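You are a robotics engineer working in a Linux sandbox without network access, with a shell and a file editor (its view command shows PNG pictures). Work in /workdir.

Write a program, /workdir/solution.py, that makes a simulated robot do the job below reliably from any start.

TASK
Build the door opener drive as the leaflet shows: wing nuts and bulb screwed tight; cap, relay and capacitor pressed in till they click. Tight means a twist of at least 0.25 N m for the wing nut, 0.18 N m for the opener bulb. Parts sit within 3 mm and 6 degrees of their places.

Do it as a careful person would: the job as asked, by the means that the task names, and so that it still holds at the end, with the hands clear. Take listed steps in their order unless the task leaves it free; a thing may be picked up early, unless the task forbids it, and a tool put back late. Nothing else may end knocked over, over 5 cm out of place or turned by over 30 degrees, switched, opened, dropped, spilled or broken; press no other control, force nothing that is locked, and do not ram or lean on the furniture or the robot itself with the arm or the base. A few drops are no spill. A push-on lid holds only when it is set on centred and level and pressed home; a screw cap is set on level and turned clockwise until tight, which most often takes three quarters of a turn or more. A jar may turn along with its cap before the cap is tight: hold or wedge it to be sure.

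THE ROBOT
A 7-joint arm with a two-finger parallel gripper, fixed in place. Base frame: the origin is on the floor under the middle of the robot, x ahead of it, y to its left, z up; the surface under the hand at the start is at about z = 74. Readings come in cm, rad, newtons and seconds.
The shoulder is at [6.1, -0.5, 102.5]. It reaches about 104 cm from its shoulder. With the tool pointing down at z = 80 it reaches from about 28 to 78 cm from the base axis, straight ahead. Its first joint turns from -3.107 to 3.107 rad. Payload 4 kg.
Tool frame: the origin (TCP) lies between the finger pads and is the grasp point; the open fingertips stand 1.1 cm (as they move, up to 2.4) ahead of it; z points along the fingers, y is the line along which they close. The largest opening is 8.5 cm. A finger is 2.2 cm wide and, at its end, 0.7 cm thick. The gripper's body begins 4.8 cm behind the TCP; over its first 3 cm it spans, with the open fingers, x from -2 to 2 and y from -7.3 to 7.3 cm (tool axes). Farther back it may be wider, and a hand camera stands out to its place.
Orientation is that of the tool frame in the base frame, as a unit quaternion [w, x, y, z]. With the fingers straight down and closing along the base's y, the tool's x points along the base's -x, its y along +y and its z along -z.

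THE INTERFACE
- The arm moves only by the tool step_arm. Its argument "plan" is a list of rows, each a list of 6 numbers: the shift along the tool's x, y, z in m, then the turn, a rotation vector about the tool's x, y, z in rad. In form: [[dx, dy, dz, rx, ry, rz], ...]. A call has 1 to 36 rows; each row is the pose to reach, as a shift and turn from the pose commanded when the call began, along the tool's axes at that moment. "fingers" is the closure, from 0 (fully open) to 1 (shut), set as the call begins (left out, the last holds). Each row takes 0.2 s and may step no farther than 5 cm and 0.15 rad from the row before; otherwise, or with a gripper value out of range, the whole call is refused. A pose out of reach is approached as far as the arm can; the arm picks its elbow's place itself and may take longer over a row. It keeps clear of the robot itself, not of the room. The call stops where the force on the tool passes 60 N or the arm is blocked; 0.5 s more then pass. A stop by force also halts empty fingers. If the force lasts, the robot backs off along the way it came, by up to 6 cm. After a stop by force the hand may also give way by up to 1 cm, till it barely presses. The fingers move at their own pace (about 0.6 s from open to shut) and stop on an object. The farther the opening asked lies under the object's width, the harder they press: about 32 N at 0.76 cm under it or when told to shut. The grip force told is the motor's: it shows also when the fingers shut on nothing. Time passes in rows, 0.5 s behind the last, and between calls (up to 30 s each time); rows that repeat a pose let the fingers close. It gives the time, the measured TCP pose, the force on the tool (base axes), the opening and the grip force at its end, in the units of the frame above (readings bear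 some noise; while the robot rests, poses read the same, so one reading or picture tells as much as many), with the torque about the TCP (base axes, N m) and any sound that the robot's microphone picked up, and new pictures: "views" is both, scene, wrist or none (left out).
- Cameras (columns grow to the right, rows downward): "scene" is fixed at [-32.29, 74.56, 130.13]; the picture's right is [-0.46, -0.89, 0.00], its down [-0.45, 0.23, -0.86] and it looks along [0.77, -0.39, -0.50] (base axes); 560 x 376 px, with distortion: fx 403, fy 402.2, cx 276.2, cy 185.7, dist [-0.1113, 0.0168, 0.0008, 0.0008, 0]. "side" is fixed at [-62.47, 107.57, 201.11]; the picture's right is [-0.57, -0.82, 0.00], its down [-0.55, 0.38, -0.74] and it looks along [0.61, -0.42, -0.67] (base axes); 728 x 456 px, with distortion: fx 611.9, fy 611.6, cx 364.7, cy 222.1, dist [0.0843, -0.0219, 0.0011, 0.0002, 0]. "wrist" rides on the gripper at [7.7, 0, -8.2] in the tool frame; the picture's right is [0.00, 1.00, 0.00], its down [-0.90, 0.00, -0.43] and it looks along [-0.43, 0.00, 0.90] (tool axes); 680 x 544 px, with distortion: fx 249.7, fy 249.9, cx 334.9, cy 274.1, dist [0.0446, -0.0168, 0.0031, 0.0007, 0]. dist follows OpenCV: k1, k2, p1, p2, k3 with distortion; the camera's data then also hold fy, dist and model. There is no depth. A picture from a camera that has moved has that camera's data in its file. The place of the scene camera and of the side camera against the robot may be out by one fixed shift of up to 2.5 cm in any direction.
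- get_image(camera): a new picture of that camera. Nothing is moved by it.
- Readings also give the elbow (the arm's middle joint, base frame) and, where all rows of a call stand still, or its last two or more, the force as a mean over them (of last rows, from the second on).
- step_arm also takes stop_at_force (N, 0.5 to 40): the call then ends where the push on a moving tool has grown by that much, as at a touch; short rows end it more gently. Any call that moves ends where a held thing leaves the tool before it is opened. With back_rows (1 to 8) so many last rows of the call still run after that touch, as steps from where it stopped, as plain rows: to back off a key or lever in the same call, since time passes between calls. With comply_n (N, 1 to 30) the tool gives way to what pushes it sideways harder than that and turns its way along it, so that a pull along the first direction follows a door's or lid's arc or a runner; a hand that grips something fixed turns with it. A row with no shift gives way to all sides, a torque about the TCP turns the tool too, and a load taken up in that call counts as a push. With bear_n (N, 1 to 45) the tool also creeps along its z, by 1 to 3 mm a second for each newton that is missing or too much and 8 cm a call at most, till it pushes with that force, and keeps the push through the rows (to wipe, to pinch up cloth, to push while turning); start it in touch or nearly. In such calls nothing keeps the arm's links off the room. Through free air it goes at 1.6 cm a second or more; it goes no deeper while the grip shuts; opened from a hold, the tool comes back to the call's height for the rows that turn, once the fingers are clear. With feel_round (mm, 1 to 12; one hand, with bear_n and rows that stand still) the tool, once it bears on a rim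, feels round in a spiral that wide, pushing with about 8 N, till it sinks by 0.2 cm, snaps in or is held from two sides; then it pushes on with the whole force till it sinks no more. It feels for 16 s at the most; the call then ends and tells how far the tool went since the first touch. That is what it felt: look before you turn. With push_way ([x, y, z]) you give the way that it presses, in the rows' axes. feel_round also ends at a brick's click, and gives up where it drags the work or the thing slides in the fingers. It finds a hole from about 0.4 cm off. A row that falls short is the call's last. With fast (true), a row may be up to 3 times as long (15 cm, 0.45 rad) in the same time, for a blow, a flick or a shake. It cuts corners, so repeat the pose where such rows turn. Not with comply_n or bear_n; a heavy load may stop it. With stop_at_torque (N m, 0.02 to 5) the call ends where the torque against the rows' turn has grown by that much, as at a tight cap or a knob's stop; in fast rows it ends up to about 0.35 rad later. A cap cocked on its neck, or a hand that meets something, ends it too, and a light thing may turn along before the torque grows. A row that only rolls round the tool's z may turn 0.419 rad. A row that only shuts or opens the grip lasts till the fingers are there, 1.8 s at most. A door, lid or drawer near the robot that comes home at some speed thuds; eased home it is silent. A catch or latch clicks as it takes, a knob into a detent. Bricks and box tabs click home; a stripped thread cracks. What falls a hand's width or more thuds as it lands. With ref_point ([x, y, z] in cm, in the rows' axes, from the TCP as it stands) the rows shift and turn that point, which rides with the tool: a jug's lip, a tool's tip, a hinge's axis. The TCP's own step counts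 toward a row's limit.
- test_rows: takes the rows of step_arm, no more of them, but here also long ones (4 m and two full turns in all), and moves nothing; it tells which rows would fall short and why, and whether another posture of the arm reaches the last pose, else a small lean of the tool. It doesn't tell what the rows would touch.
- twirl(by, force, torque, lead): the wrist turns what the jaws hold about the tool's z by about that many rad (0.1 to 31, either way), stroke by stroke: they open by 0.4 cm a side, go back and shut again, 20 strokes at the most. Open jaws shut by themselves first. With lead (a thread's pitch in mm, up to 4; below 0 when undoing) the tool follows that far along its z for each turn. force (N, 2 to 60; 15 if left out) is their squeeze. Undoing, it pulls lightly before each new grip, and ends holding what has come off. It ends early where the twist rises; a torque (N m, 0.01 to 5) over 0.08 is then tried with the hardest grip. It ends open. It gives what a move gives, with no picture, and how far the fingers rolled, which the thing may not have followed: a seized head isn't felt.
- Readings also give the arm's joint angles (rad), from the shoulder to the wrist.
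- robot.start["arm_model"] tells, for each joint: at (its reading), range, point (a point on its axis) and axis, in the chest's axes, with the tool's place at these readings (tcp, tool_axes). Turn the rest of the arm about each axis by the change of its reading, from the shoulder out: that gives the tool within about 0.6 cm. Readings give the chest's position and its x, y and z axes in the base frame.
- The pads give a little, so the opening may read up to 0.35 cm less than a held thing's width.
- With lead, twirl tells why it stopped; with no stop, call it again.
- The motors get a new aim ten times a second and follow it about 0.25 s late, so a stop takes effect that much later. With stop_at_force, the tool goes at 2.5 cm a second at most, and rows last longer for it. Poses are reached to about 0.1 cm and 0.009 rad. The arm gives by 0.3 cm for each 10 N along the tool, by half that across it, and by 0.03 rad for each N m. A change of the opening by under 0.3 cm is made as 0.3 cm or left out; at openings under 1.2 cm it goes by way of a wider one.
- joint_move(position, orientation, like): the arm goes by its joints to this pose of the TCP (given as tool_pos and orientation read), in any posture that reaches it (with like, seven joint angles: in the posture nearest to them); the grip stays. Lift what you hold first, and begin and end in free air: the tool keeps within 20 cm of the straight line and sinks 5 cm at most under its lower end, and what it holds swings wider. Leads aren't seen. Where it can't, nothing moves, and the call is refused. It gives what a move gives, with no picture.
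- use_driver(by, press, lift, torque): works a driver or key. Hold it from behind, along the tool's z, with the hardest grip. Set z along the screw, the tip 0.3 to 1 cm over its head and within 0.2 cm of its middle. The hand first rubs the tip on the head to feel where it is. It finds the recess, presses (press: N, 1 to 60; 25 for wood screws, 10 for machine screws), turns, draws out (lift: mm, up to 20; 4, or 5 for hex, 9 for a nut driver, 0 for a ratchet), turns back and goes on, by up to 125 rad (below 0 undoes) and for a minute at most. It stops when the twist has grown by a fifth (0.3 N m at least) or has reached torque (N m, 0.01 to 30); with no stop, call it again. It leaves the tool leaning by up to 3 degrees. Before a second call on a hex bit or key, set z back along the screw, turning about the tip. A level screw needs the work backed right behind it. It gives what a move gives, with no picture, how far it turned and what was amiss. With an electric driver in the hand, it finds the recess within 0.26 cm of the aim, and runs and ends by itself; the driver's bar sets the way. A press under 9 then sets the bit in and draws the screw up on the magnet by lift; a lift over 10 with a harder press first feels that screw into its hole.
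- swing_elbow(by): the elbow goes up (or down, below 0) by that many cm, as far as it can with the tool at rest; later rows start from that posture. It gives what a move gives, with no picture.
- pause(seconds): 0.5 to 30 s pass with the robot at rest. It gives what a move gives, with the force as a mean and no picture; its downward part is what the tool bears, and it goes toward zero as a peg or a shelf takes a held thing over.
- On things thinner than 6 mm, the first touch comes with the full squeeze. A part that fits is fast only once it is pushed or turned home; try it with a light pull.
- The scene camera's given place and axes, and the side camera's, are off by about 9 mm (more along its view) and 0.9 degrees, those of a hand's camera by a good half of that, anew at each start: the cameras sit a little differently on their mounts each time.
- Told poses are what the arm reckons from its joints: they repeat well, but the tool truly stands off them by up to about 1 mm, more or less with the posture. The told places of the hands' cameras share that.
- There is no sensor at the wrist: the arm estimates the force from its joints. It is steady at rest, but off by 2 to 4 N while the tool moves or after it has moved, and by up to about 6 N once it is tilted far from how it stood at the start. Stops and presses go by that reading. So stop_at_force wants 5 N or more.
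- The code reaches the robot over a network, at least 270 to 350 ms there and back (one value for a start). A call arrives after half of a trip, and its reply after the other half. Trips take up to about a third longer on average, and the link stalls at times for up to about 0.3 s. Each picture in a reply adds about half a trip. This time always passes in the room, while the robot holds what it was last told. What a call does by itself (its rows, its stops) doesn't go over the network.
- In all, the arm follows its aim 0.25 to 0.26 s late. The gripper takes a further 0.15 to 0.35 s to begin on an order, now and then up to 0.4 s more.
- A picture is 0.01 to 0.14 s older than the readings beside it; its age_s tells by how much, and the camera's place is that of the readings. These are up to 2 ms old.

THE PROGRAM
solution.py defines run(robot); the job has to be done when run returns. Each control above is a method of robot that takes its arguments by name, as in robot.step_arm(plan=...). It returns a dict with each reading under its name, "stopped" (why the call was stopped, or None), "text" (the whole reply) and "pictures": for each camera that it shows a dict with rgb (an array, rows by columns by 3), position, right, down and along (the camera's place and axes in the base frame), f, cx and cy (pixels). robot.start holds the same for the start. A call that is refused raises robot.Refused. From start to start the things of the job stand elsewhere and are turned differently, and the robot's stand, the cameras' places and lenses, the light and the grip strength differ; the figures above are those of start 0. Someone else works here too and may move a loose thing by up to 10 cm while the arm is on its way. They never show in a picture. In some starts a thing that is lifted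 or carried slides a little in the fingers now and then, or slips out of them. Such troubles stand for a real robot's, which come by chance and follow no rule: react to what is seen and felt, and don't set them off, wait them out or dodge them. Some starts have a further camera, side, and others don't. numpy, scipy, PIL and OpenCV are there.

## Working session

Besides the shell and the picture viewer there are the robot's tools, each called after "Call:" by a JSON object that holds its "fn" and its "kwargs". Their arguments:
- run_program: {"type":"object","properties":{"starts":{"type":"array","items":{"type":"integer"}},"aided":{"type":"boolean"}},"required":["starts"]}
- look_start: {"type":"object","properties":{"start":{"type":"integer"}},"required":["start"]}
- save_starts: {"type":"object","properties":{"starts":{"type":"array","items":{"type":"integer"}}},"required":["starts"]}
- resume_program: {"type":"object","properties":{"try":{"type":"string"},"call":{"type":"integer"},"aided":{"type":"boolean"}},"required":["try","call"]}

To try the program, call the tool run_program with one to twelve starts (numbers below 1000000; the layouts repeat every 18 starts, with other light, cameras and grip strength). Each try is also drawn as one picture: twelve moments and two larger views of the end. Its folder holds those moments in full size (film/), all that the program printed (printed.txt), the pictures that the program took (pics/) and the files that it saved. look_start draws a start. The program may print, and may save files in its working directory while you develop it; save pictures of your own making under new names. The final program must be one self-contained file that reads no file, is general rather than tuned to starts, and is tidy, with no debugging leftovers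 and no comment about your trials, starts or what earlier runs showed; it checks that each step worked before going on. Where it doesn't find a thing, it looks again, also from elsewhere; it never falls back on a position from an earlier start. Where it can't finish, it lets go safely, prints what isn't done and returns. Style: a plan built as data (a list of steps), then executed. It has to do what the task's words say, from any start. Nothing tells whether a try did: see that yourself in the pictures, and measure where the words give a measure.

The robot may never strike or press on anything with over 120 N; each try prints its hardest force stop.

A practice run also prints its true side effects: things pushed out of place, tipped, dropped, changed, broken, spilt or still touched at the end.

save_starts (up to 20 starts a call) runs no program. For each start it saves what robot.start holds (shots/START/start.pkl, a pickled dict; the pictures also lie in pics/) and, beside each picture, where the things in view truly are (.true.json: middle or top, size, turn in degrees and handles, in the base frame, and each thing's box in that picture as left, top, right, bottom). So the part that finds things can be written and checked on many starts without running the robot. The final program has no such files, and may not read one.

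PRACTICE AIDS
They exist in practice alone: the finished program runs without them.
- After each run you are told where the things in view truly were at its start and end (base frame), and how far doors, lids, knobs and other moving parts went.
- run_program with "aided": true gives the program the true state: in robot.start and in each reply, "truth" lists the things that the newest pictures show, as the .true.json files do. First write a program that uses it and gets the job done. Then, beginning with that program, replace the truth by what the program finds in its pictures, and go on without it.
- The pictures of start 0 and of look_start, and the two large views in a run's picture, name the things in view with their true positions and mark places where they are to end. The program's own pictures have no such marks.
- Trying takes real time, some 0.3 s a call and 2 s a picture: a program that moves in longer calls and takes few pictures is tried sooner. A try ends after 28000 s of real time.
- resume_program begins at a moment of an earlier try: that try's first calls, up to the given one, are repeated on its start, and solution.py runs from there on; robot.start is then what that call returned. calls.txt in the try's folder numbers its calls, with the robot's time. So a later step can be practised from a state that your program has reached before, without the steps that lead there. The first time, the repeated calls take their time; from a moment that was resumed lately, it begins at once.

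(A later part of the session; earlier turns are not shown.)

```bash
cd /workdir; cat src/e_search.py src/f_arm.py src/g_room.py
```

```text
# ------------------------------------------------------------------------------------------ finding

def likeness(colours, expected):
    """From 0 to 1: how much more the colours look like the expected ones than like the table's or any."""
    table = np.array(COLOURS["table"], np.float32)
    own = (((colours - expected[..., :3]) / expected[..., 3:]) ** 2).sum(axis=-1)
    other = np.minimum((((colours - table[:3]) / table[3:]) ** 2).sum(axis=-1), 12)
    return 0.5 + 0.5 * np.tanh((other - own) / 4)


def resting(kind, up):
    """The pose of a thing that has this direction up, its middle over the origin and its lowest point at zero."""
    shape, turn = SHAPES[kind], inv(frame((0, 0, 0), up, np.cross(up, (1, 0, 0))))
    x, y, _ = moved(turn, shape.middle)
    return shift(-x, -y, -moved(turn, shape.vertices)[:, 2].min()) @ turn


def square(reach, step):
    """Level offsets on a square grid."""
    ticks = np.arange(-round(reach / step), round(reach / step) + 1) * step
    return np.array([(x, y, 0) for x in ticks for y in ticks])


def level_grid(place, x, y, cell=0.5):
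    """Points that cover the given ranges of x and y in a frame, in rows and columns."""
    xs, ys = np.meshgrid(np.arange(*x, cell), np.arange(*y, cell))
    return moved(place, np.dstack([xs, ys, 0 * xs]))


def best_views(views, point, blockers=(), count=3):
    """The views that show the space round a point best."""
    probes = point + square(1.5, 1.5)
    worth = [view.sees(probes, blockers).mean() ** 3 * unit(view.eye - point)[2] / norm(view.eye - point) ** 2
             for view in views]
    return [views[k] for k in np.argsort(worth)[::-1][:count] if worth[k] > 0.12 * max(worth)]


def colour_match(thing, layers, offsets):
    """For each offset of the thing: how well its colours fill its picture and end at its outline.

    The layers map views to their colours with, as a fourth channel, the pixels that count.
    """
    sums = np.zeros((2, 2, len(offsets))) + [[[0], [1e-3]]]
    for view, layer in layers.items():
        points, colours, area = view.surface(thing)
        if len(points) < 10:
            continue
        pixels = view.project(points)
        hull = cv2.convexHull(view.project(moved(thing.place, thing.shape.vertices)).astype(np.float32))[:, 0]
        hull = np.vstack([hull, hull[:1]])
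        along = np.concatenate([[0], np.cumsum(norm(np.diff(hull, axis=0), axis=1))])
        ring = np.column_stack([np.interp(circle(40) / 2 / pi * along[-1], along, axis) for axis in hull.T])
        ring += unit(np.roll(ring, -1, axis=0) - np.roll(ring, 1, axis=0))[:, ::-1] * (1, -1) * (2 + 0.06 * area ** 0.5)
        nearest = norm(ring[:, None] - pixels, axis=2).argmin(axis=1)
        slides = (view.project(thing.middle + offsets) - view.project(thing.middle))[:, None]
        for k, (spots, expected) in enumerate(((pixels, colours), (ring, colours[nearest]))):
            samples = view.sample(layer, spots + slides)
            weights = samples[..., 3] * area / len(spots)
            sums[k] += (weights * likeness(samples[..., :3], expected)).sum(axis=1), 0.9 * weights.sum(axis=1) + 0.1 * area
    inside, outside = sums[:, 0] / sums[:, 1]
    return inside - 0.7 * outside


def edge_match(thing, views, blockers=()):
    """From 0 to 1: how much of the thing's outline lies on edges in the pictures."""
    found, total = 0.0, 20.0
    for view in views:
        points, lengths, normals, signs = view.outline(thing, blockers)
        if len(points):
            offsets, strength = view.edge_offsets(view.project(points), normals, signs, 1.5)
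            found += lengths @ (np.exp(-offsets ** 2 / 1.5) * strength / (strength + 4))
            total += lengths.sum()
    return found / total


def is_there(thing, view, blockers=()):
    """Whether the picture has the thing's colours and something of its outline where it is thought to be."""
    points, colours, _ = view.surface(thing, blockers)
    return (len(points) > 0 and likeness(view.sample(view.colours, view.project(points)), colours).mean() > 0.4
            and edge_match(thing, [view], blockers) > 0.2)


def in_hand_as_seen(thing, view, pads):
    """A held thing fitted to the view. It may have slid down between the pads, whose pose is given."""
    spread, fits = BALL_IN_HAND if thing.kind == "bulb" else IN_HAND, []
    for slide in (0, 0.5, 1.0):
        seen = refine(thing.carried(shift(z=-slide)), [view], spread, pads, reaches=(7, 5, 3, 2, 1.5))
        fits.append((edge_match(seen, [view]) - 0.1 * bool(slide), seen))
    return max(fits, key=first)[1]


def merit_of(thing, layers, others):
    """How well a thing matches the views, less how much of it is inside other things."""
    near = [moved(other.place, other.shape.cloud) for other in others if other.kind != "floor"]
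    clash = cKDTree(np.vstack(near)).query(moved(thing.place, thing.shape.cloud), distance_upper_bound=0.3)[0] < 0.3
    unusual = thing.place[2, :3] @ KINDS[thing.kind].rests[0] < 0.95
    return ((colour_match(thing, layers, np.zeros((1, 3)))[0] + edge_match(thing, layers, others)) / 2
            - max(clash.mean() - 0.05, 0) - 0.03 * unusual)


def best_nearby(guess, layers, offsets):
    scores = colour_match(guess, layers, offsets)
    return scores.max(), guess.carried(shift(*offsets[scores.argmax()]))


def settle(guesses, layers, others, reach, tries=3):
    """The best fit that can be had from the guesses by moving them within reach and turning them a little."""
    traits, fits = KINDS[guesses[0].kind], []
    scored = sorted((best_nearby(guess, layers, square(reach, reach / 4)) for guess in guesses), key=first, reverse=True)
    for score, thing in scored[:tries]:
        if score < scored[0][0] - 0.15:
            break
        for fineness in (2, 4):
            step = reach / 4 / fineness
            turned = (thing.turned(turn / traits.yaws / fineness) for turn in (0, -2 * pi, 2 * pi))
            _, thing = max((best_nearby(guess, layers, square(2 * step, step)) for guess in turned), key=first)
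        thing = refine(thing, layers, traits.spread, blockers=others)
        fits.append((merit_of(thing, layers, others), replace(thing, views=tuple(layers))))
    return max(fits, key=first)


def leaning_fit(thing, layers, others):
    """The best fit near a thing's pose in which it leans on something."""
    fits, middle, ground = [], shift(*thing.middle), moved(thing.place, thing.shape.vertices)[:, 2].min()
    for tip in [0 * UP, *(0.25 * heading(yaw_of(thing.place) + side) for side in circle(4))]:
        guess = thing.carried(middle @ pose(turn=tip) @ inv(middle))
        guess = guess.carried(shift(z=ground - moved(guess.place, guess.shape.vertices)[:, 2].min()))
        guess = refine(guess, layers, LOOSE, blockers=others, reaches=(9, 6, 4, 3, 2, 1.5))
        fits.append((merit_of(guess, layers, others) - 0.05, guess))
    return max(fits, key=first)


def best_spin(thing, views, blockers):
    """The thing spun about its own z to match best; colours alone tell little about a hexagon."""
    spun = (replace(thing, place=thing.place @ about_z(spin)) for spin in circle(72)[:72 // KINDS[thing.kind].folds])
    return max(spun, key=lambda guess: edge_match(guess, views, blockers))


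def shaft_as_seen(shaft, view, blockers):
    """The upright shaft with its lean fitted to the view, and its spin told by the rim of its hexagon."""
    shaft, spins = refine(shaft, [view], STANDING, shaft.place, blockers), circle(12) / 6
    rims = (refine(Thing("shoulder", shaft.place @ about_z(spin)), [view], (0.1, 0.1, 0.02, 0, 0, 0), reaches=(3, 2, 1.5))
            for spin in spins)
    matches = np.array([edge_match(rim, [view]) for rim in rims])
    return replace(shaft, place=shaft.place @ about_z(np.angle(matches @ np.exp(6j * spins)) / 6))


def lying_at(kind, ground, rests=None):
    """The ways in which a kind of thing may rest over a point."""
    traits = KINDS[kind]
    return [Thing(kind, shift(*ground) @ about_z(yaw) @ resting(kind, up))
            for up in rests or traits.rests for yaw in traits.facings(up)]


def most_credible(fits, doubted):
    """The best of some fits with their merits, where those that repeat doubted ones count for less."""
    def credit(merit, thing):
        return merit - 0.07 * sum(other.kind == thing.kind and norm(other.middle - thing.middle) < 1.5
                                  and other.place[:3, 2] @ thing.place[:3, 2] > 0.9 for other in doubted)
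    return max(fits, key=lambda fit: credit(*fit), default=(0, None))


def likely_spots(material, size, grid, layers, count):
    """The places on a level grid where a blob of that material and size stands out most."""
    total, weight = np.zeros((2, *grid.shape[:2]), np.float32)
    for view, layer in layers.items():
        samples = view.sample(layer, view.project(grid))
        worth = samples[..., 3] * (30 / norm(grid - view.eye, axis=2)) ** 4
        total += worth * likeness(samples[..., :3], np.array(COLOURS[material], np.float32))
        weight += worth
    sigma = size / 3 / norm(grid[0, 1] - grid[0, 0])
    evidence = total / (weight + 0.02)
    response = cv2.GaussianBlur(evidence, (0, 0), sigma) - cv2.GaussianBlur(evidence, (0, 0), 2.5 * sigma)
    spots = []
    for _ in range(count):
        cell = np.unravel_index(response.argmax(), response.shape)
        spots.append((response[cell], grid[cell]))
        response[norm(grid - grid[cell], axis=2) < max(size, 2.5)] = -1
    return spots


def search(kind, layers, others, grid, count=4):
    """Matches for a kind of thing resting somewhere on a level grid, with their merits."""
    traits, fits = KINDS[kind], []
    spots = likely_spots(traits.material, traits.size, grid + traits.height * UP, layers, count)
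    for response, spot in spots:
        near = best_views(list(layers), spot, others)
        if near and response > max([0.02, *(spots[0][0] * merit for merit, _ in fits)]):
            guesses = lying_at(kind, spot - traits.height * UP)
            fits.append(settle(guesses, {view: layers[view] for view in near}, others, 0.4 + 0.45 * SHAPES[kind].radius))
    return fits


def band(x, y, width):
    """Four rectangles that line the rectangle from the origin to (+-x, +-y), inside it if the width is negative."""
    return [((-x, x), (y, y + width)), ((-x, x), (-y, -y - width)), ((x, x + width), (-y, y)), ((-x, -x - width), (-y, y))]


# The big things stand out as cool rectangles beside warm ones, the table top being the warm colour.
PATTERNS = {
    "chassis": (band(16.5, 9.5, -5), band(16.5, 9.5, 3)),
    "table": ([((-70, 70), (-3, 0)), ((-74, -70), (0, 40)), ((70, 74), (0, 40))],
              [((-70, 70), (0, 3)), ((-70, -66), (0, 40)), ((66, 70), (0, 40))]),
    "leaflet": ([((-21, 21), (0, 3))], [((-21, 21), (-2.5, 0)), ((-25, -21), (-1, 2)), ((21, 25), (-1, 2))]),
}


def pattern_scores(kind, views, blockers, grid, yaws):
    """How strongly a kind's pattern shows at each yaw (against the grid's rows) and cell of a level grid."""
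    moments, cell = np.zeros(grid.shape, np.float32), norm(grid[0, 1] - grid[0, 0])
    for view in views:
        warmth, seen = np.moveaxis(view.sample(np.dstack([view.colours[..., 1], view.cover(blockers)]), view.project(grid)), -1, 0)
        moments += (seen * (40 / norm(grid - view.eye, axis=2)) ** 4)[..., None] * warmth[..., None] ** np.arange(3)
    moments /= moments[..., :1] + 1e-4
    half = int(abs(np.vstack(PATTERNS[kind])).max() * 1.2 / cell)
    scores = []
    for yaw in yaws:
        shares, means, spreads = [], [], []
        for rectangles in PATTERNS[kind]:
            kernel = np.zeros((2 * half + 1, 2 * half + 1), np.float32)
            for (x0, x1), (y0, y1) in rectangles:
                outline = moved(about_z(yaw), [(x0, y0, 0), (x1, y0, 0), (x1, y1, 0), (x0, y1, 0)])[:, :2] / cell + half
                cv2.fillConvexPoly(kernel, outline.round().astype(np.int32), 1)
            share, total, squares = cv2.split(cv2.filter2D(moments, -1, kernel / kernel.sum(), borderType=cv2.BORDER_CONSTANT))
            shares.append(np.maximum(share, 1e-3))
            means.append(total / shares[-1])
            spreads.append(np.maximum(squares / shares[-1] - means[-1] ** 2, 0))
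        scores.append((means[1] - means[0]) / np.sqrt(sum(spreads) + 0.01) * np.minimum(*shares))
    return np.array(scores)


def best_cell(scores, grid, yaws):
    turn, row, column = np.unravel_index(scores.argmax(), scores.shape)
    return frame(grid[row, column], UP, grid[1, 0] - grid[0, 0]) @ about_z(yaws[turn])


# ------------------------------------------------------------------------------------------ moving

class Arm:
    """Sends moves and keeps the latest reading. Moves are reckoned from the measured pose."""

    def __init__(self, robot):
        self.robot = robot
        self.clicked = False  # whether a click has been heard since this was last reset
        self.read(robot.start)

    def read(self, reading):
        w, x, y, z = reading["orientation"]
        self.reading = reading
        self.tool = pose(reading["tool_pos"], Rotation.from_quat([x, y, z, w]).as_rotvec())
        self.joints = np.array(reading["joint angles"])
        self.opening = min(reading["width"], FULL_OPENING)
        self.stopped = reading.get("stopped")
        self.clicked |= bool(re.search(r"heard:.*(snap|click)", reading.get("text", "")))
        if "left the tool" in (self.stopped or ""):
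            raise Setback("the part has slipped out of the fingers")

    def rows(self, poses, **options):
        """Follows the poses; returns True if a stop ended the move."""
        for done in range(0, len(poses), 36):
            start = poses[done - 1] if done else self.tool
            steps = [inv(start) @ place for place in poses[done:done + 36]]
            plan = [[*map(float, step[:3, 3] / 100), *map(float, turn_of(step))] for step in steps]
            try:
                self.read(self.robot.step_arm(plan=plan, **options))
            except self.robot.Refused as refusal:
                raise Setback(f"a move was refused: {refusal}") from refusal
            if self.stopped:
                return True
        return False

    def line(self, goal, step=3.0, turn=0.1, **options):
        """Goes straight to a pose, in rows of at most the given length and turn."""
        change = inv(self.tool) @ goal
        offset, spin = change[:3, 3], turn_of(change)
        count = int(max(norm(offset) / step, norm(spin) / turn)) + 1
        return self.rows([self.tool @ pose(offset * k / count, spin * k / count)
                          for k in range(1, count + 1)], **options)

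    def jaws(self, opening):
        self.rows([self.tool], fingers=float(np.clip(1 - opening / FULL_OPENING, 0, 1)))

    def roll(self, angle, advance=0.0, **options):
        """Turns about the tool's z, clockwise as the hand sees it, while advancing along it."""
        count = int(abs(angle) / 0.3) + 1
        return self.rows([self.tool @ pose(advance * k / count * UP, angle * k / count * UP)
                          for k in range(1, count + 1)], **options)

    def swing(self, joints, splits=3):
        """Goes along the straight line in joint space, in shorter hops where a long one is refused."""
        goal = tool_poses(joints)[0]
        x, y, z, w = Rotation.from_matrix(goal[:3, :3]).as_quat().tolist()
        try:
            self.read(self.robot.joint_move(position=goal[:3, 3].tolist(), orientation=[w, x, y, z],
                                            like=joints.tolist()))
        except self.robot.Refused as refusal:
            if splits:
                self.swing((self.joints + joints) / 2, splits - 1)
                self.swing(joints, splits - 1)
            elif distance(self.tool, goal) < 12 and norm(turn_of(inv(self.tool) @ goal)) < 0.8:
                self.line(goal)
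            else:
                raise Setback("the arm cannot get there") from refusal
        if self.stopped:
            raise Setback(f"the arm was stopped on its way: {self.stopped}")


# ----------------------------------------------------------------------------------- keeping clear

FINGER_MARGIN, BODY_MARGIN, TRAVEL_MARGIN = 0.12, 0.45, 1.3


class Obstacles:
    """The table, the robot's own stand and some things, to keep the hand clear of."""

    def __init__(self, table, things, leeway=0.0):
        self.onto_table = inv(table.place)
        self.leeway = leeway  # how far the hand may brush against them
        clouds = [moved(table.place, [(x, 0, 0) for x in np.arange(-70, 70, 0.7)])]
        for thing in things:
            cloud = moved(thing.place, thing.shape.cloud)
            clouds.append(cloud - 0.8 * thing.place[:3, 1] + 0.5 * UP if thing.kind == "leaflet" else cloud)
        self.points = np.vstack(clouds).astype(np.float32)

    def gaps(self, place, boxes):
        """For boxes given in a frame, the distance of each from the nearest obstacle, up to 4 cm."""
        points = moved(inv(place), self.points)
        near = ((points > boxes.min(axis=(0, 1)) - 4) & (points < boxes.max(axis=(0, 1)) + 4)).all(axis=1)
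        tips = moved(place, corners(boxes))
        _, inward, height = np.moveaxis(moved(self.onto_table, tips), -1, 0)
        own_foot = norm(tips[..., :2], axis=-1) < np.where((height < 8) | (tips[..., 0] < 0), 23, 12)
        return np.minimum(np.minimum(box_gaps(boxes, points[near]), 4),
                          np.where(own_foot, -1, np.maximum(height, -inward)).min(axis=1))

    def slack(self, tool, opening, load=None):
        """How much more room the hand, and a load given in the tool's frame, have than they need."""
        gaps = self.gaps(tool, hand_boxes(opening))
        slack = min(gaps[:4].min() - FINGER_MARGIN, gaps[4:].min() - BODY_MARGIN)
        if load:
            slack = min(slack, self.gaps(tool @ load.place, load.shape.box)[0])
        return slack + self.leeway

    def clear(self, tools, opening, load=None, margin=0.0):
        return all(self.slack(tool, opening, load) > margin for tool in tools)


def between(start, goal, count):
    """Evenly spaced poses on the straight way to the goal, which is the last of them."""
    change = inv(start) @ goal
    return [start @ pose(change[:3, 3] * k / count, turn_of(change) * k / count) for k in range(1, count + 1)]


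def nearest_posture(tool, joints):
    options = postures(tool, [*SWIVELS, joints[2]])
    return min(options, key=lambda option: abs(option - joints).sum(), default=None)


def route(obstacles, start, joints, goal, like, opening, load):
    """A clear way between two poses: how far to rise first, and the posture to swing to before coming down."""
    rises = (0, 3, 6, 10, 15, 22)
    for first_rise, last_rise in sorted(itertools.product(rises, rises), key=lambda pair: pair[0] + 1.1 * pair[1]):
        top, over = (within_reach(shift(z=rise) @ end) if rise else end for rise, end in ((first_rise, start), (last_rise, goal)))
        leave, arrive = nearest_posture(top, joints) if first_rise else joints, nearest_posture(over, like)
        if leave is None or arrive is None:
            continue
        count = int((abs(arrive - leave) @ (8, 8, 4, 6, 3, 4, 2)) * 3) + 3
        shares = np.linspace(0, 1, count)[np.argsort(np.arange(count) * 0.618 % 1), None]
        if (obstacles.clear(tool_poses(leave + (arrive - leave) * shares), opening, load, TRAVEL_MARGIN)
                and obstacles.clear(between(over, goal, last_rise // 2), opening, load)
                and obstacles.clear(between(start, top, first_rise // 2)[1:], opening, load, -0.3)):
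            return top if first_rise else None, arrive
    raise Setback("there is no clear way")
```

```bash
cd /workdir; cat src/h_grasp.py src/k_plan.py
```

```text
# --------------------------------------------------------------------------------- choosing a grasp

PAD = 1.1  # half a finger's width
HOVER = 6.5  # how far off the hand waits before it goes to a thing
LINE_OF_SIGHT = unit(np.array([-7.7, 0.0, 9.2]))  # from the wrist camera to the fingertips
LET_FALL = 0.15  # how far over the table a thing may be let go


@dataclass
class Stance:
    """The hand at a thing: the poses of both, the posture and opening to come with, and what it all costs."""
    cost: float
    place: np.ndarray
    tool: np.ndarray
    joints: np.ndarray
    opening: float


@dataclass
class Transfer:
    """A thing's way from one site to another in a single grasp."""
    grip: Grip
    pick: Stance
    put: Stance
    cost: float
    to_seat: bool


@cache
def grasps(kind, grip):
    """The tool's poses in the thing's frame and their costs: for each way to close and lean, several depths and sides."""
    folds = 1 if grip.turned[0] else KINDS[kind].folds or grip.sides
    depths = [*np.linspace(grip.depth, 0 if grip.depth < 0.6 else 0.15, 5), grip.depth + 0.3]
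    fingers, body = np.split(hand_boxes(grip.width), [4])
    fingers[0::2, 1, 1], fingers[1::2, 0, 1] = 9, -9
    poses, costs = [], []
    for turn, pitch in itertools.product(circle(grip.sides)[:grip.sides // folds], circle(48)):
        axes = pose((0, 0, grip.height), grip.turned) @ about_z(turn) @ about_y(pi + pitch)
        cloud = moved(inv(axes), SHAPES[kind].cloud)
        end_on = 25 * max(abs(axes[2, :3] @ LINE_OF_SIGHT) - 0.85, 0) * (SHAPES[kind].box[0, 1, 2] > 5)
        jutting = cloud[abs(cloud[:, 1]) > grip.width / 2 + 0.12]
        for depth, side in itertools.product(depths, grip.slide * np.array([0, -0.5, 0.5, -1, 1])):
            offset = np.array([side, 0, depth - fingertip(grip.width)])
            fits = box_gaps(fingers + offset, jutting).min() > 0.17 and box_gaps(body[:5] + offset, cloud[::3]).min() > 0
            poses.append(axes @ shift(*offset))
            costs.append(1.5 * abs(depth / grip.depth - 1) + 0.9 * abs(side) + end_on if fits else np.inf)
    return np.array(poses).reshape(-1, 4, 4), np.array(costs)


def hover_over(tool):
    """Where the hand waits and looks before it goes to a pose."""
    return within_reach(shift(*HOVER * unit(UP - tool[:3, 2])) @ tool, 71.5)


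class Site:
    """A pose at which a thing is to be picked up or put down, and the ways in which the hand can be there."""

    def __init__(self, kind, place, obstacles, most_lean=100, rise=None, screwed=False, near=None, shunned=()):
        spins = 24 if screwed else KINDS[kind].folds or 24
        self.places = np.array([place @ about_z(spin) for spin in circle(spins)])
        self.kind, self.obstacles, self.most_lean = kind, obstacles, radians(most_lean)
        self.rise = rise  # of the way in, where that has to be vertical
        self.screwed = screwed  # whether the wrist should have room to turn clockwise
        self.near = near  # a posture to stay near to
        self.shunned = shunned  # tool poses that have been tried in vain
        self.least_costs = cache(lambda grip: self.rough_costs(grip, grasps(kind, grip)[0]).min(axis=0))
        self.stance_of = cache(lambda grip, index: self.stance(grip, grasps(kind, grip)[0][index]))

    def rough_costs(self, grip, poses):
        """What each grasp costs at least, for each way of turning the thing; infinite where it is plainly no good."""
        tools = self.places[:, None] @ poses
        across, sideways, along, height = np.moveaxis(self.obstacles.onto_table[2] @ tools, -1, 0)
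        lean = np.arccos(np.clip(-along, -1, 1))
        tips = height + along * fingertip(grip.width) - PAD * abs(across) - (grip.width / 2 + 1.1) * abs(sideways)
        reach = norm(tools[..., :3, 3] - HAND_LENGTH * tools[..., :3, 2] - SHOULDER, axis=-1)
        fine = (lean < self.most_lean + 0.01) & (tips > 0.17) & (abs(sideways) < 0.55) & (reach < 71.8) & (reach > 27)
        fine &= (lean < 1.2) | (height > 7) | (self.obstacles.onto_table[1] @ tools @ (0, 0, -6, 1) < 0)
        costs = 1.7 * lean * (1 + lean) + 4 * abs(sideways) + 0.3 * np.maximum(reach - 68, 0)
        for tool in self.shunned:
            costs += 3 * (norm((tools - tool)[..., :3, :3], axis=(-2, -1)) < 0.45)
        return np.where(fine, costs, np.inf)

    def stance(self, grip, grasp):
        """The best way for the hand to be here with a grasp, or None."""
        rough, best = self.rough_costs(grip, grasp[None])[:, 0], None
        for spin in np.argsort(rough)[:np.isfinite(rough).sum()]:
            tool = self.places[spin] @ grasp
            joints = postures(tool)
            costs = rough[spin] + strain(joints) + 0.5 * self.screwed * np.maximum(0.6 - joints[:, 6], 0)
            if self.near is not None:
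                costs += 0.25 * abs(joints - self.near).sum(axis=1)
            for spare in (2.0, 1.2, 0.7) if len(joints) else ():
                cost, opening = costs.min() + 0.5 * (2.0 - spare), min(max(grip.width, 1.2) + spare, FULL_OPENING)
                if best and cost >= best.cost:
                    break
                if self.approachable(tool, joints[costs.argmin()], opening):
                    best = Stance(cost, self.places[spin], tool, joints[costs.argmin()], opening)
        return best

    def approachable(self, tool, joints, opening):
        above = hover_over(tool) if self.rise is None else shift(z=self.rise) @ tool
        if norm(wrist_of(above)) > 72 or not self.obstacles.clear([tool, *between(tool, above, 4)], opening):
            return False
        posture = nearest_posture(above, joints)
        return posture is not None and abs(posture - joints).max() < 1.2


def transfer(grips, source, target, budget=np.inf):
    """The best way to carry a thing from one site to another in a single grasp, or None."""
    best = None
    for grip in grips:
        costs, puts = grasps(source.kind, grip)[1], target.least_costs(grip)
        bounds = costs + source.least_costs(grip) + puts
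        for index in np.argsort(bounds):
            if bounds[index] >= budget:
                break
            pick = source.stance_of(grip, index)
            put = pick and costs[index] + pick.cost + puts[index] < budget and target.stance_of(grip, index)
            if put and costs[index] + pick.cost + put.cost < budget:
                best = Transfer(grip, pick, put, costs[index] + pick.cost + put.cost, target.rise is not None)
                budget = best.cost - 0.1
    return best


def free_spots(table, obstacles, radius, near):
    """Places on the table with room round them, the handiest first."""
    grid = level_grid(table.place, (-60, 60), (radius + 4, 45), 2.5).reshape(-1, 3)
    inner = obstacles.points[moved(obstacles.onto_table, obstacles.points)[:, 1] > 0.1]
    room = cKDTree(inner[:, :2]).query(grid[:, :2])[0] - radius
    awkward = 0.5 * abs(norm((grid - SHOULDER)[:, :2], axis=1) - 52) + 0.1 * norm(grid - near, axis=1) - np.minimum(room, 7)
    spots = []
    for spot in grid[room > 2][np.argsort(awkward[room > 2])]:
        if all(norm(spot - other) > 7 for other in spots):
            spots.append(spot)
    return spots[:8]


def resting_places(thing, table, obstacles):
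    """Groups of free poses in which a thing may be let go on the table, the most nearly upright first."""
    traits = KINDS[thing.kind]
    rests = {*traits.rests[:2 if thing.kind == "board" else None], *tipped(*traits.rights)}
    spots = free_spots(table, obstacles, thing.shape.radius, thing.middle)
    for up, spot in itertools.product(sorted(rests, key=lambda up: -up[2]), spots):
        yield [shift(*spot) @ about_z(yaw) @ resting(thing.kind, up) for yaw in traits.facings(up)[::2]]


def settled(kind, place):
    """Where a thing comes to rest that is let go on the table in this pose."""
    if tilt_of(place) > 0.7:
        return place
    return spun_like(shift(*moved(place, SHAPES[kind].middle)[:2], TABLE_HEIGHT) @ resting(kind, UP), place)


def awkwardness(thing):
    """Grows as a thing lies more tilted, farther out, and with its top turned away from the robot."""
    outward = (thing.middle - SHOULDER)[:2]
    return tilt_of(thing.place) + 0.2 * unit(outward) @ thing.place[:2, 2] + 0.04 * max(norm(outward) - 65, 0)


def waystations(thing, table, obstacles):
    """Groups of poses in which a thing might be put down to be taken anew, the best group first."""
    if thing.kind == "board":
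        # Lying flat, it can be taken the way that it is fitted only from beyond the table's edge.
        flat = resting(thing.kind, max(KINDS[thing.kind].rests[:2], key=lambda up: thing.place[2, :3] @ up))
        outward = about_z(-pi / 2 - np.arctan2(flat[1, 2], flat[0, 2])) @ flat
        for turns in ((0,), (-20, 20), (-40, 40)):
            yield [table.place @ shift(x, 5.3 + abs(turn) / 40) @ about_z(radians(turn)) @ outward
                   for x in range(-60, 61, 5) for turn in turns]
    yield from (group for group in resting_places(thing, table, obstacles) if group[0][2, 2] > thing.place[2, 2] - 0.2)


def plan_transfer(thing, source, seat, table, fussy):
    """The next carry on a thing's way to its seat, or None. A fussy plan avoids an awkward direct one."""
    traits, obstacles = KINDS[thing.kind], source.obstacles
    direct = transfer(traits.grips, source, seat)
    if direct and (direct.cost < 7 or not fussy):
        return direct
    halfway = None
    for group in waystations(thing, table, obstacles):
        best, budget = None, direct.cost + 3 if direct else np.inf
        for place in sorted(group, key=lambda place: awkwardness(Thing(thing.kind, place))):
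            if box_gaps(thing.shape.box, moved(inv(place), obstacles.points))[0] < 0.8:
                continue
            station = Site(thing.kind, shift(z=LET_FALL) @ place, obstacles, 62)
            onward = transfer(traits.grips, Site(thing.kind, settled(thing.kind, place), obstacles), seat, budget)
            nearer = awkwardness(Thing(thing.kind, place)) < awkwardness(thing) - 0.1
            if onward or (nearer and not halfway and not direct):
                carry = transfer(traits.grips + traits.other_grips, source, station, budget - onward.cost if onward else np.inf)
                if carry and onward:
                    best, budget = carry, carry.cost + onward.cost - 0.1
                halfway = halfway or carry
        if best:
            return best
    return direct or halfway


# ----------------------------------------------------------------------------------------- the plan

@dataclass(frozen=True)
class Press:
    """The part is pushed in till it clicks."""
    held: float  # the push, in N, while it is still in the fingers


@dataclass(frozen=True)
class Screw:
    """The part is turned clockwise till it is tight."""
    pitch: float
    opening: float  # of the jaws while they go back for the next stroke
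    least_turns: float  # if it is tight sooner, it has jammed
    most_turns: float


@dataclass(frozen=True)
class Step:
    """A part and its place in the chassis's frame. Heights are those of the part's lower end."""
    name: str
    kind: str
    spot: tuple
    entry: float  # where it first meets what takes it
    set_down: float  # where the hand has to bring it
    home: float  # where it ends up
    lean: float = 16  # how far, in degrees, the hand may lean as it sets the part in
    fastening: Press | Screw | None = None

    @property
    def screwed(self):
        return isinstance(self.fastening, Screw)

    @property
    def folds(self):
        """In how many ways of facing the part goes in; 0 for any."""
        return 0 if self.screwed else KINDS[self.kind].folds


NUT_THREAD, BULB_THREAD = Screw(0.125, 4.8, 2, 7.5), Screw(0.36, 6.2, 1.5, 6)

PLAN = [
    Step("lower bearing", "bearing", BOSS, 1.95, 0.75, 0.75),
    Step("shaft", "shaft", BOSS, 2.8, 0.4, 0.4, 80),
    Step("gear", "gear", BOSS, 12.3, 3.7, 2.85),
    Step("spacer", "spacer", BOSS, 12.3, 6.05, 6.05),
    Step("bridge", "bridge", BOSS, 12.3, 7.8, 7.8, 40),
    Step("left wing nut", "nut", STUDS[0], 9.3, 9.05, 8.55, 0, NUT_THREAD),
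    Step("right wing nut", "nut", STUDS[1], 9.3, 9.05, 8.55, 0, NUT_THREAD),
    Step("upper bearing", "bearing", BOSS, 12.3, 7.33, 7.33),
    Step("sprocket", "sprocket", BOSS, 12.3, 9.45, 9.45),
    Step("cap", "cap", BOSS, 12.3, 11.2, 11.2, 8, Press(18)),
    Step("board", "board", GUIDES, 4.1, 0.42, 0.42),
    Step("bulb", "bulb", LAMP_SOCKET, 3.3, 2.3, 1.2, 46, BULB_THREAD),
    Step("capacitor", "capacitor", CAPACITOR_CLIP, 2.4, 0.5, 0.4, 46, Press(8)),
    Step("relay", "relay", RELAY_SOCKET, 1.6, 1.0, 1.0, 8, Press(22)),
]
```

```bash
cd /workdir; cat src/i_bench.py
```

```text
# --------------------------------------------------------------------------- knowing where things are

# Pictures to take, in the chassis's frame: the point looked at, the camera's place, and the
# directions (in degrees) in which the picture's top may lie.
OVERVIEWS = [((x, y), (0.9 * x, y - 2, 36), (-90, 90)) for x, y in ((0, -5), (30, -10), (42, 2), (28, 18), (-28, 16), (-32, -6))]
LEAFLET_VIEWS = [((x, 24), (x, 6, 38), (90,)) for x in (-12, 12)]
CLOSE_VIEWS = [((0, 0), (0, -14, 25), (-90,)), ((0, 0), (-10, -2, 27), (180,)),
               ((0, 0), (0, 3, 27), (90,)), ((0, 0), (10, -2, 27), (0,))]
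FURTHER_VIEWS = [((x, y), (0.9 * x, y - 8, 32), (90,)) for x, y in ((36, 30), (54, -4), (0, 14), (-36, 30), (-52, -4))]

# What lies about, the most striking first, so that the plainer things are sought among fewer.
INVENTORY = ["board", "gear", "bulb", "capacitor", "relay", "cap", "bearing", "bearing", "bridge", "jig", "stand",
             "sprocket", "nut", "nut", "spacer"]
KEYED = ("gear", "sprocket")  # these sit on the shaft's hexagon
CHASSIS_MATCH = 0.5  # the least share of the chassis's outline that has to be seen where it is expected


class Bench:
    """What is known about the things on the table, and the moving and looking that it comes from."""

    def __init__(self, arm):
        self.arm = arm
        pictures, hand = arm.reading["pictures"], Thing(hand_outline(arm.opening), arm.tool)
        self.first_views = [View(picture, hand=hand) for picture in pictures.values()]
        self.lens = inv(arm.tool) @ View(pictures["wrist"]).told
        self.mount = np.eye(4)
        self.table = self.chassis = None
        self.loose = []
        self.fitted = {}  # by step, in the chassis's frame
        self.load = None  # in the tool's frame
        self.doubted = []  # things that were not there at a closer look

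    def built(self, but=None):
        """The chassis and the parts in it."""
        parts = [Thing("floor", np.eye(4)), *(part for step, part in self.fitted.items() if step != but)]
        return [self.chassis, *(part.carried(self.chassis.place) for part in parts)] if self.chassis else []

    def things(self, but=None):
        return self.built(but) + [thing for thing in self.loose if thing is not but]

    def seat(self, step):
        """The pose to which the hand has to bring a step's part."""
        shafts = [part for part in self.fitted.values() if part.kind == "shaft" and step.kind in KEYED]
        return self.chassis.place @ shift(*step.spot, step.set_down) @ about_z(sum(yaw_of(shaft.place) for shaft in shafts))

    def held(self):
        return [self.load.carried(self.arm.tool)] if self.load else []

    def obstacles(self, but=None, leeway=0.0):
        return Obstacles(self.table, self.things(but), leeway)

    def travel(self, goal, like):
        """Takes the hand, and what it holds, to a pose and to the posture nearest to the given one."""
        arm, obstacles = self.arm, self.obstacles()
        posture = nearest_posture(goal, like)
        near = posture is not None and abs(posture - arm.joints).max() < 0.5
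        if not (near and obstacles.clear(between(arm.tool, goal, 12), arm.opening, self.load, 0.5)):
            top, arrival = route(obstacles, arm.tool, arm.joints, goal, like, arm.opening, self.load)
            if top is not None:
                arm.line(top)
            arm.swing(arrival)
        if arm.line(goal):
            raise Setback(f"the arm was stopped: {arm.stopped}")

    def look(self):
        """A view from where the hand is, with its colours taken against the table's."""
        arm = self.arm
        arm.rows([arm.tool], views="wrist")
        view = View(arm.reading["pictures"]["wrist"], self.mount, Thing(hand_outline(arm.opening), arm.tool))
        self.balance(view)
        return view

    def balance(self, view):
        bare = view.colours[::4, ::4][view.cover(self.things() + self.held(), self.table)[::4, ::4] > 0]
        if len(bare):
            view.colours -= np.median(bare, axis=0)

    def look_at(self, target, eye, sides=circle(12)):
        """A view of a point from the eye's place, or from as near to it as the arm gets."""
        obstacles, inward = self.obstacles(), unit((SHOULDER - eye) * (1, 1, 0))
        for pull in range(0, 45, 2):
            at, options = eye + pull * inward, []
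            for side in sides:
                tool = frame(at, target - at, -heading(side)) @ about_x(-0.35) @ inv(self.lens)
                if norm(wrist_of(tool)) < 70.5 and obstacles.slack(tool, self.arm.opening, self.load) > 2:
                    options += [(strain(joints)[0] + 0.15 * abs(joints - self.arm.joints).sum(), tool, joints)
                                for joints in postures(tool)]
            if options:
                self.travel(*min(options, key=first)[1:])
                return self.look()
        raise Setback("there is no place to look from")

    def tour(self, stations, higher=0.0):
        place = self.chassis.place
        return [self.look_at(moved(place, (*target, 0)), moved(place, eye) + higher * UP, yaw_of(place) + np.radians(sides))
                for target, eye, sides in stations]

    def look_round(self, point, height, aside=8):
        """Views of a point from three sides."""
        toward_robot = np.arctan2(*(SHOULDER - point)[1::-1])
        for side in (0, -1.8, 1.8):
            yield self.look_at(point, point + height * UP + aside * heading(toward_robot + side))

    def table_top(self):
        return level_grid(self.table.place, (-66, 66), (1, 60))

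    def ground_under(self, points):
        """The points brought down onto the table, or onto the chassis's floor where they are over it."""
        points, size = np.array(points, float), SHAPES["floor"].box[0, 1]
        inside = (abs(moved(inv(self.chassis.place), points)[..., :2]) < size[:2]).all(axis=-1)
        points[..., 2] = TABLE_HEIGHT + size[2] * inside
        return points

    def layers(self, views, others):
        """For each view its colours, with the chassis's bare floor made to look like the table, and which pixels count."""
        layers, floor = {}, Thing("floor", self.chassis.place)
        for view in views:
            free = view.cover([thing for thing in others if thing.kind != "floor"], self.table)
            layers[view], inside = np.dstack([view.colours, free]), (free > 0) & view.onto(floor)
            if inside.any():
                bare = norm((view.colours - np.median(view.colours[inside], axis=0)) / (0.33, 0.22, 0.08), axis=2) < 1
                layers[view][inside & bare, :3] = COLOURS["table"][:3]
        return layers

    def find_chassis(self, views, height=41):
        """Finds the chassis roughly in the views, then looks at the likeliest places from a height."""
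        grid, yaws = level_grid(shift(z=TABLE_HEIGHT + 1), (-30, 100), (-95, 95), 1.0), circle(72)[:36]
        scores = sum(np.maximum(pattern_scores("chassis", [view], (), grid, yaws), 0) for view in views)
        for _ in range(6):
            spot = best_cell(scores, grid, yaws)[:3, 3]
            scores[:, norm(grid - spot, axis=2) < 14] = 0
            view = self.look_at(spot, spot + height * UP)
            near = level_grid(shift(*spot), (-35, 35), (-35, 35))
            rough = shift(z=-1) @ best_cell(pattern_scores("chassis", [view], (), near, yaws), near, yaws)
            fits = [refine(Thing("chassis", rough @ about_z(turn)), [view], UNSURE, reaches=(9, 6, 4, 3, 2))
                    for turn in (0, pi)]
            merit, chassis = max(((edge_match(fit, [view]), fit) for fit in fits), key=first)
            note("chassis", merit, [edge_match(fit, [view]) for fit in fits])
            if merit > CHASSIS_MATCH:
                self.chassis = Thing("chassis", shift(*chassis.place[:2, 3], TABLE_HEIGHT) @ about_z(yaw_of(chassis.place)))
                return
        raise Setback("the chassis cannot be found")

    def find_furniture(self, kind, views, grid, yaws):
        """The best match for a big thing; further views are taken where it is a poor one."""
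        for stations in ([], FURTHER_VIEWS):
            views = views + self.tour(stations)
            rough = best_cell(pattern_scores(kind, views, self.things(), grid, yaws), grid, yaws)
            thing = refine(Thing(kind, rough), views, FLAT, blockers=[self.chassis], reaches=(8, 5, 3, 2))
            note(kind, edge_match(thing, views, [self.chassis]))
            if edge_match(thing, views, [self.chassis]) > 0.35:
                break
        return thing

    def survey(self, higher):
        """Finds the chassis, calibrates the camera on it, and finds all else, looking from so much higher up."""
        self.table, self.mount = Thing("table", shift(y=-200, z=TABLE_HEIGHT)), np.eye(4)
        self.find_chassis(self.first_views, 41 + higher)
        self.table, self.loose = Thing("table", self.chassis.place @ shift(y=-20)), []
        wide_views, close_views = self.tour(OVERVIEWS + LEAFLET_VIEWS, higher), self.tour(CLOSE_VIEWS, higher)
        views = wide_views + close_views
        self.chassis, self.mount = calibrate(self.chassis, views)
        note("calibrated", [edge_match(self.chassis, [view]) for view in views])
        if min(edge_match(self.chassis, [view]) for view in close_views) < CHASSIS_MATCH:
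            raise Setback("the camera cannot be calibrated")
        self.table = self.find_furniture("table", wide_views, level_grid(self.chassis.place, (-100, 100), (-45, 45)),
                                         np.radians(np.arange(-12, 13, 2)))
        self.loose = [self.find_furniture("leaflet", wide_views, level_grid(self.chassis.place, (-45, 45), (10, 50)),
                                          np.radians(np.arange(-45, 46, 2.5)))]
        missing = self.find(INVENTORY, views)
        if missing:
            self.find(missing, views + self.tour(FURTHER_VIEWS))
        for thing in list(self.loose):
            if thing.kind == "stand":
                self.loose.append(Thing("shaft", thing.place @ shift(z=0.5)))
            elif thing.kind == "bridge" and thing.place[2, 3] > TABLE_HEIGHT + 0.5:
                self.loose.append(Thing("rest", shift(*thing.place[:2, 3], TABLE_HEIGHT) @ about_z(yaw_of(thing.place))))

    def find(self, kinds, views):
        """Searches the views for things of the given kinds on the table; returns the kinds that are not there."""
        layers, missing = self.layers(views, self.things()), []
        for kind in kinds:
            merit, thing = most_credible(search(kind, layers, self.things(), self.ground_under(self.table_top())), ())
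            note("find", kind, merit, thing)
            if merit < KINDS[kind].least:
                missing.append(kind)
                continue
            self.loose.append(thing)
            for view, layer in layers.items():
                layer[..., 3] *= view.cover([thing])
        return missing

    def find_again(self, kind, spot):
        """Looks for a thing that has gone from a spot: first round that spot, then all over the table."""
        if kind == "shaft":
            with suppress(Setback):
                return self.shaft_in_stand()
        ground = self.ground_under(spot)
        views, grid = list(self.look_round(ground, 30)), level_grid(shift(*ground), (-18, 18), (-18, 18))
        for stations in ([], OVERVIEWS, CLOSE_VIEWS + FURTHER_VIEWS):
            views += self.tour(stations)
            fits = search(kind, self.layers(views, self.things()), self.things(), self.ground_under(grid))
            merit, thing = most_credible(fits, self.doubted)
            note("find", kind, merit, thing)
            if merit > 0.7 * KINDS[kind].least:
                self.loose.append(thing)
                with suppress(Setback):
                    return self.inspect(thing)
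            grid = self.table_top()
        raise Setback(f"the {kind} cannot be found")

    def shaft_in_stand(self):
        """The shaft upright in its stand, if it is seen there."""
        for stand in [thing for thing in self.loose if thing.kind == "stand"]:
            shaft = Thing("shaft", stand.place @ shift(z=0.5))
            self.loose.append(shaft)
            return self.sight(shaft, next(self.look_round(shaft.middle, 16, 10)))
        raise Setback("the shaft's stand has not been found")

    def revise(self, thing, merit, seen):
        """Puts what has been seen in the place of a loose thing; raises a setback if the match is too poor."""
        self.loose.remove(thing)
        if merit < KINDS[thing.kind].least:
            self.doubted.append(thing)
            raise Setback(f"the {thing.kind} is not where it was thought to be")
        self.loose.append(seen)
        return seen

    def inspect(self, thing):
        """Looks closely at a loose thing from three sides to tell how it lies; returns it as it is."""
        others, ground = self.things(thing), self.ground_under(thing.middle)
        layers = self.layers(list(self.look_round(thing.middle, 15 + thing.shape.radius, 9)), others)
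        fits = [settle([thing], layers, others, 1.2)]
        fits += [settle(lying_at(thing.kind, ground, [up]), layers, others, 1.6) for up in KINDS[thing.kind].rests]
        fits.append(leaning_fit(max(fits, key=first)[1], layers, others))
        merit, seen = most_credible(fits, self.doubted)
        note("inspect", thing.kind, merit, seen, [*layers][-1], [float(merit) for merit, _ in fits])
        return self.revise(thing, merit, replace(seen, inspected=True))

    def sight(self, thing, view):
        """Corrects a loose thing's place and turn from a close view; returns it as it is now."""
        others, traits = self.things(thing), KINDS[thing.kind]
        if thing.kind == "shaft" and tilt_of(thing.place) < 0.3:
            stand = next(other for other in others if other.kind == "stand")
            slide = refine(stand, [view], FLAT, blockers=[thing], reaches=(9, 6, 4, 2)).place @ inv(stand.place)
            seen = shaft_as_seen(thing.carried(slide), view, others)
            merit = edge_match(seen, [view], others) + 0.15  # its sides mirror what is round it
        else:
            layers = self.layers([view], others)
            merit, seen = settle([thing], layers, others, 1.2)
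            if traits.spread == FLAT:
                guesses = [thing.turned(turn) for turn in traits.facings(thing.place[2, :3])]
                merit, seen = max((merit + 0.02, seen), settle(guesses, layers, others, 1.6), key=first)
            if thing.kind in KEYED and tilt_of(seen.place) < 0.1:
                seen = refine(best_spin(seen, [view], others), [view], FLAT, blockers=others, reaches=(2, 1.5))
            elif thing.views and (traits.spread != FLAT or tilt_of(thing.place) > 1):
                # One view tells little about a lean, so earlier ones count too unless this one speaks against them.
                unmoved = refine(thing, [view, *thing.views], traits.spread, blockers=others)
                unmoved = refine(unmoved, [view], SLID, blockers=others, reaches=(2, 1.5))
                if edge_match(unmoved, [view], others) > 0.9 * edge_match(seen, [view], others):
                    seen = unmoved
        note("sight", thing.kind, merit, seen, view)
        return self.revise(thing, merit, seen)

    def sight_chassis(self, view):
        """Corrects the chassis's pose from a view; finds it anew and raises a setback if it has gone."""
        blockers = self.built()[2:] + self.held()
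        chassis = refine(self.chassis, [view], FLAT, blockers=blockers)
        merit = edge_match(chassis, [view], blockers)
        note("chassis", merit, (inv(self.chassis.place) @ chassis.place)[:2, 3], np.degrees(yaw_of(inv(self.chassis.place) @ chassis.place)))
        if merit < 0.3:
            spot = self.chassis.place[:3, 3]
            self.find_chassis([self.look_at(spot, spot + 41 * UP)])
            raise Setback("the chassis has been moved")
        self.chassis = chassis

    def sight_load(self, view):
        """Corrects the pose of the thing in the fingers from a view; returns whether it is seen there."""
        tool = self.arm.tool
        pads = tool @ shift(z=fingertip(self.arm.opening) - 0.5)
        seen = in_hand_as_seen(self.held()[0], view, pads)
        note("load", edge_match(seen, [view]), seen, view, inv(pads) @ seen.place @ inv(self.held()[0].place) @ pads)
        if not is_there(seen, view):
            return False
        self.load = seen.carried(inv(tool))
        return True

    def sight_fitted(self, step):
        """Measures a part in its seat, from more sides if need be; raises a setback if it is not there."""
        point = self.fitted[step].carried(self.chassis.place).middle
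        for view in itertools.chain([self.look()], self.look_round(point, 22)):
            self.sight_chassis(view)
            for earlier, part in self.fitted.items():
                if part.kind == "shaft" and step.spot == BOSS and step.kind != "cap":
                    shaft = shaft_as_seen(part.carried(self.chassis.place), view, self.built(earlier))
                    self.fitted[earlier] = shaft.carried(inv(self.chassis.place))
                    note("shaft", shaft)
            thing, others = self.fitted[step].carried(self.chassis.place), self.built(step)
            if step.kind == "nut":
                thing = best_spin(thing, [view], others)
            if step.kind != "shaft":
                thing = refine(thing, [view], SEATED, blockers=others, reaches=(2, 1.5, 1.5))
            note("fitted", step, edge_match(thing, [view], others), thing, view, (inv(self.chassis.place) @ thing.place)[:3, 3] - (*step.spot, step.home))
            if is_there(thing, view, others):
                self.fitted[step] = thing.carried(inv(self.chassis.place))
                return
        del self.fitted[step]
        raise Setback(f"the {step.kind} is not seen in its seat")
```

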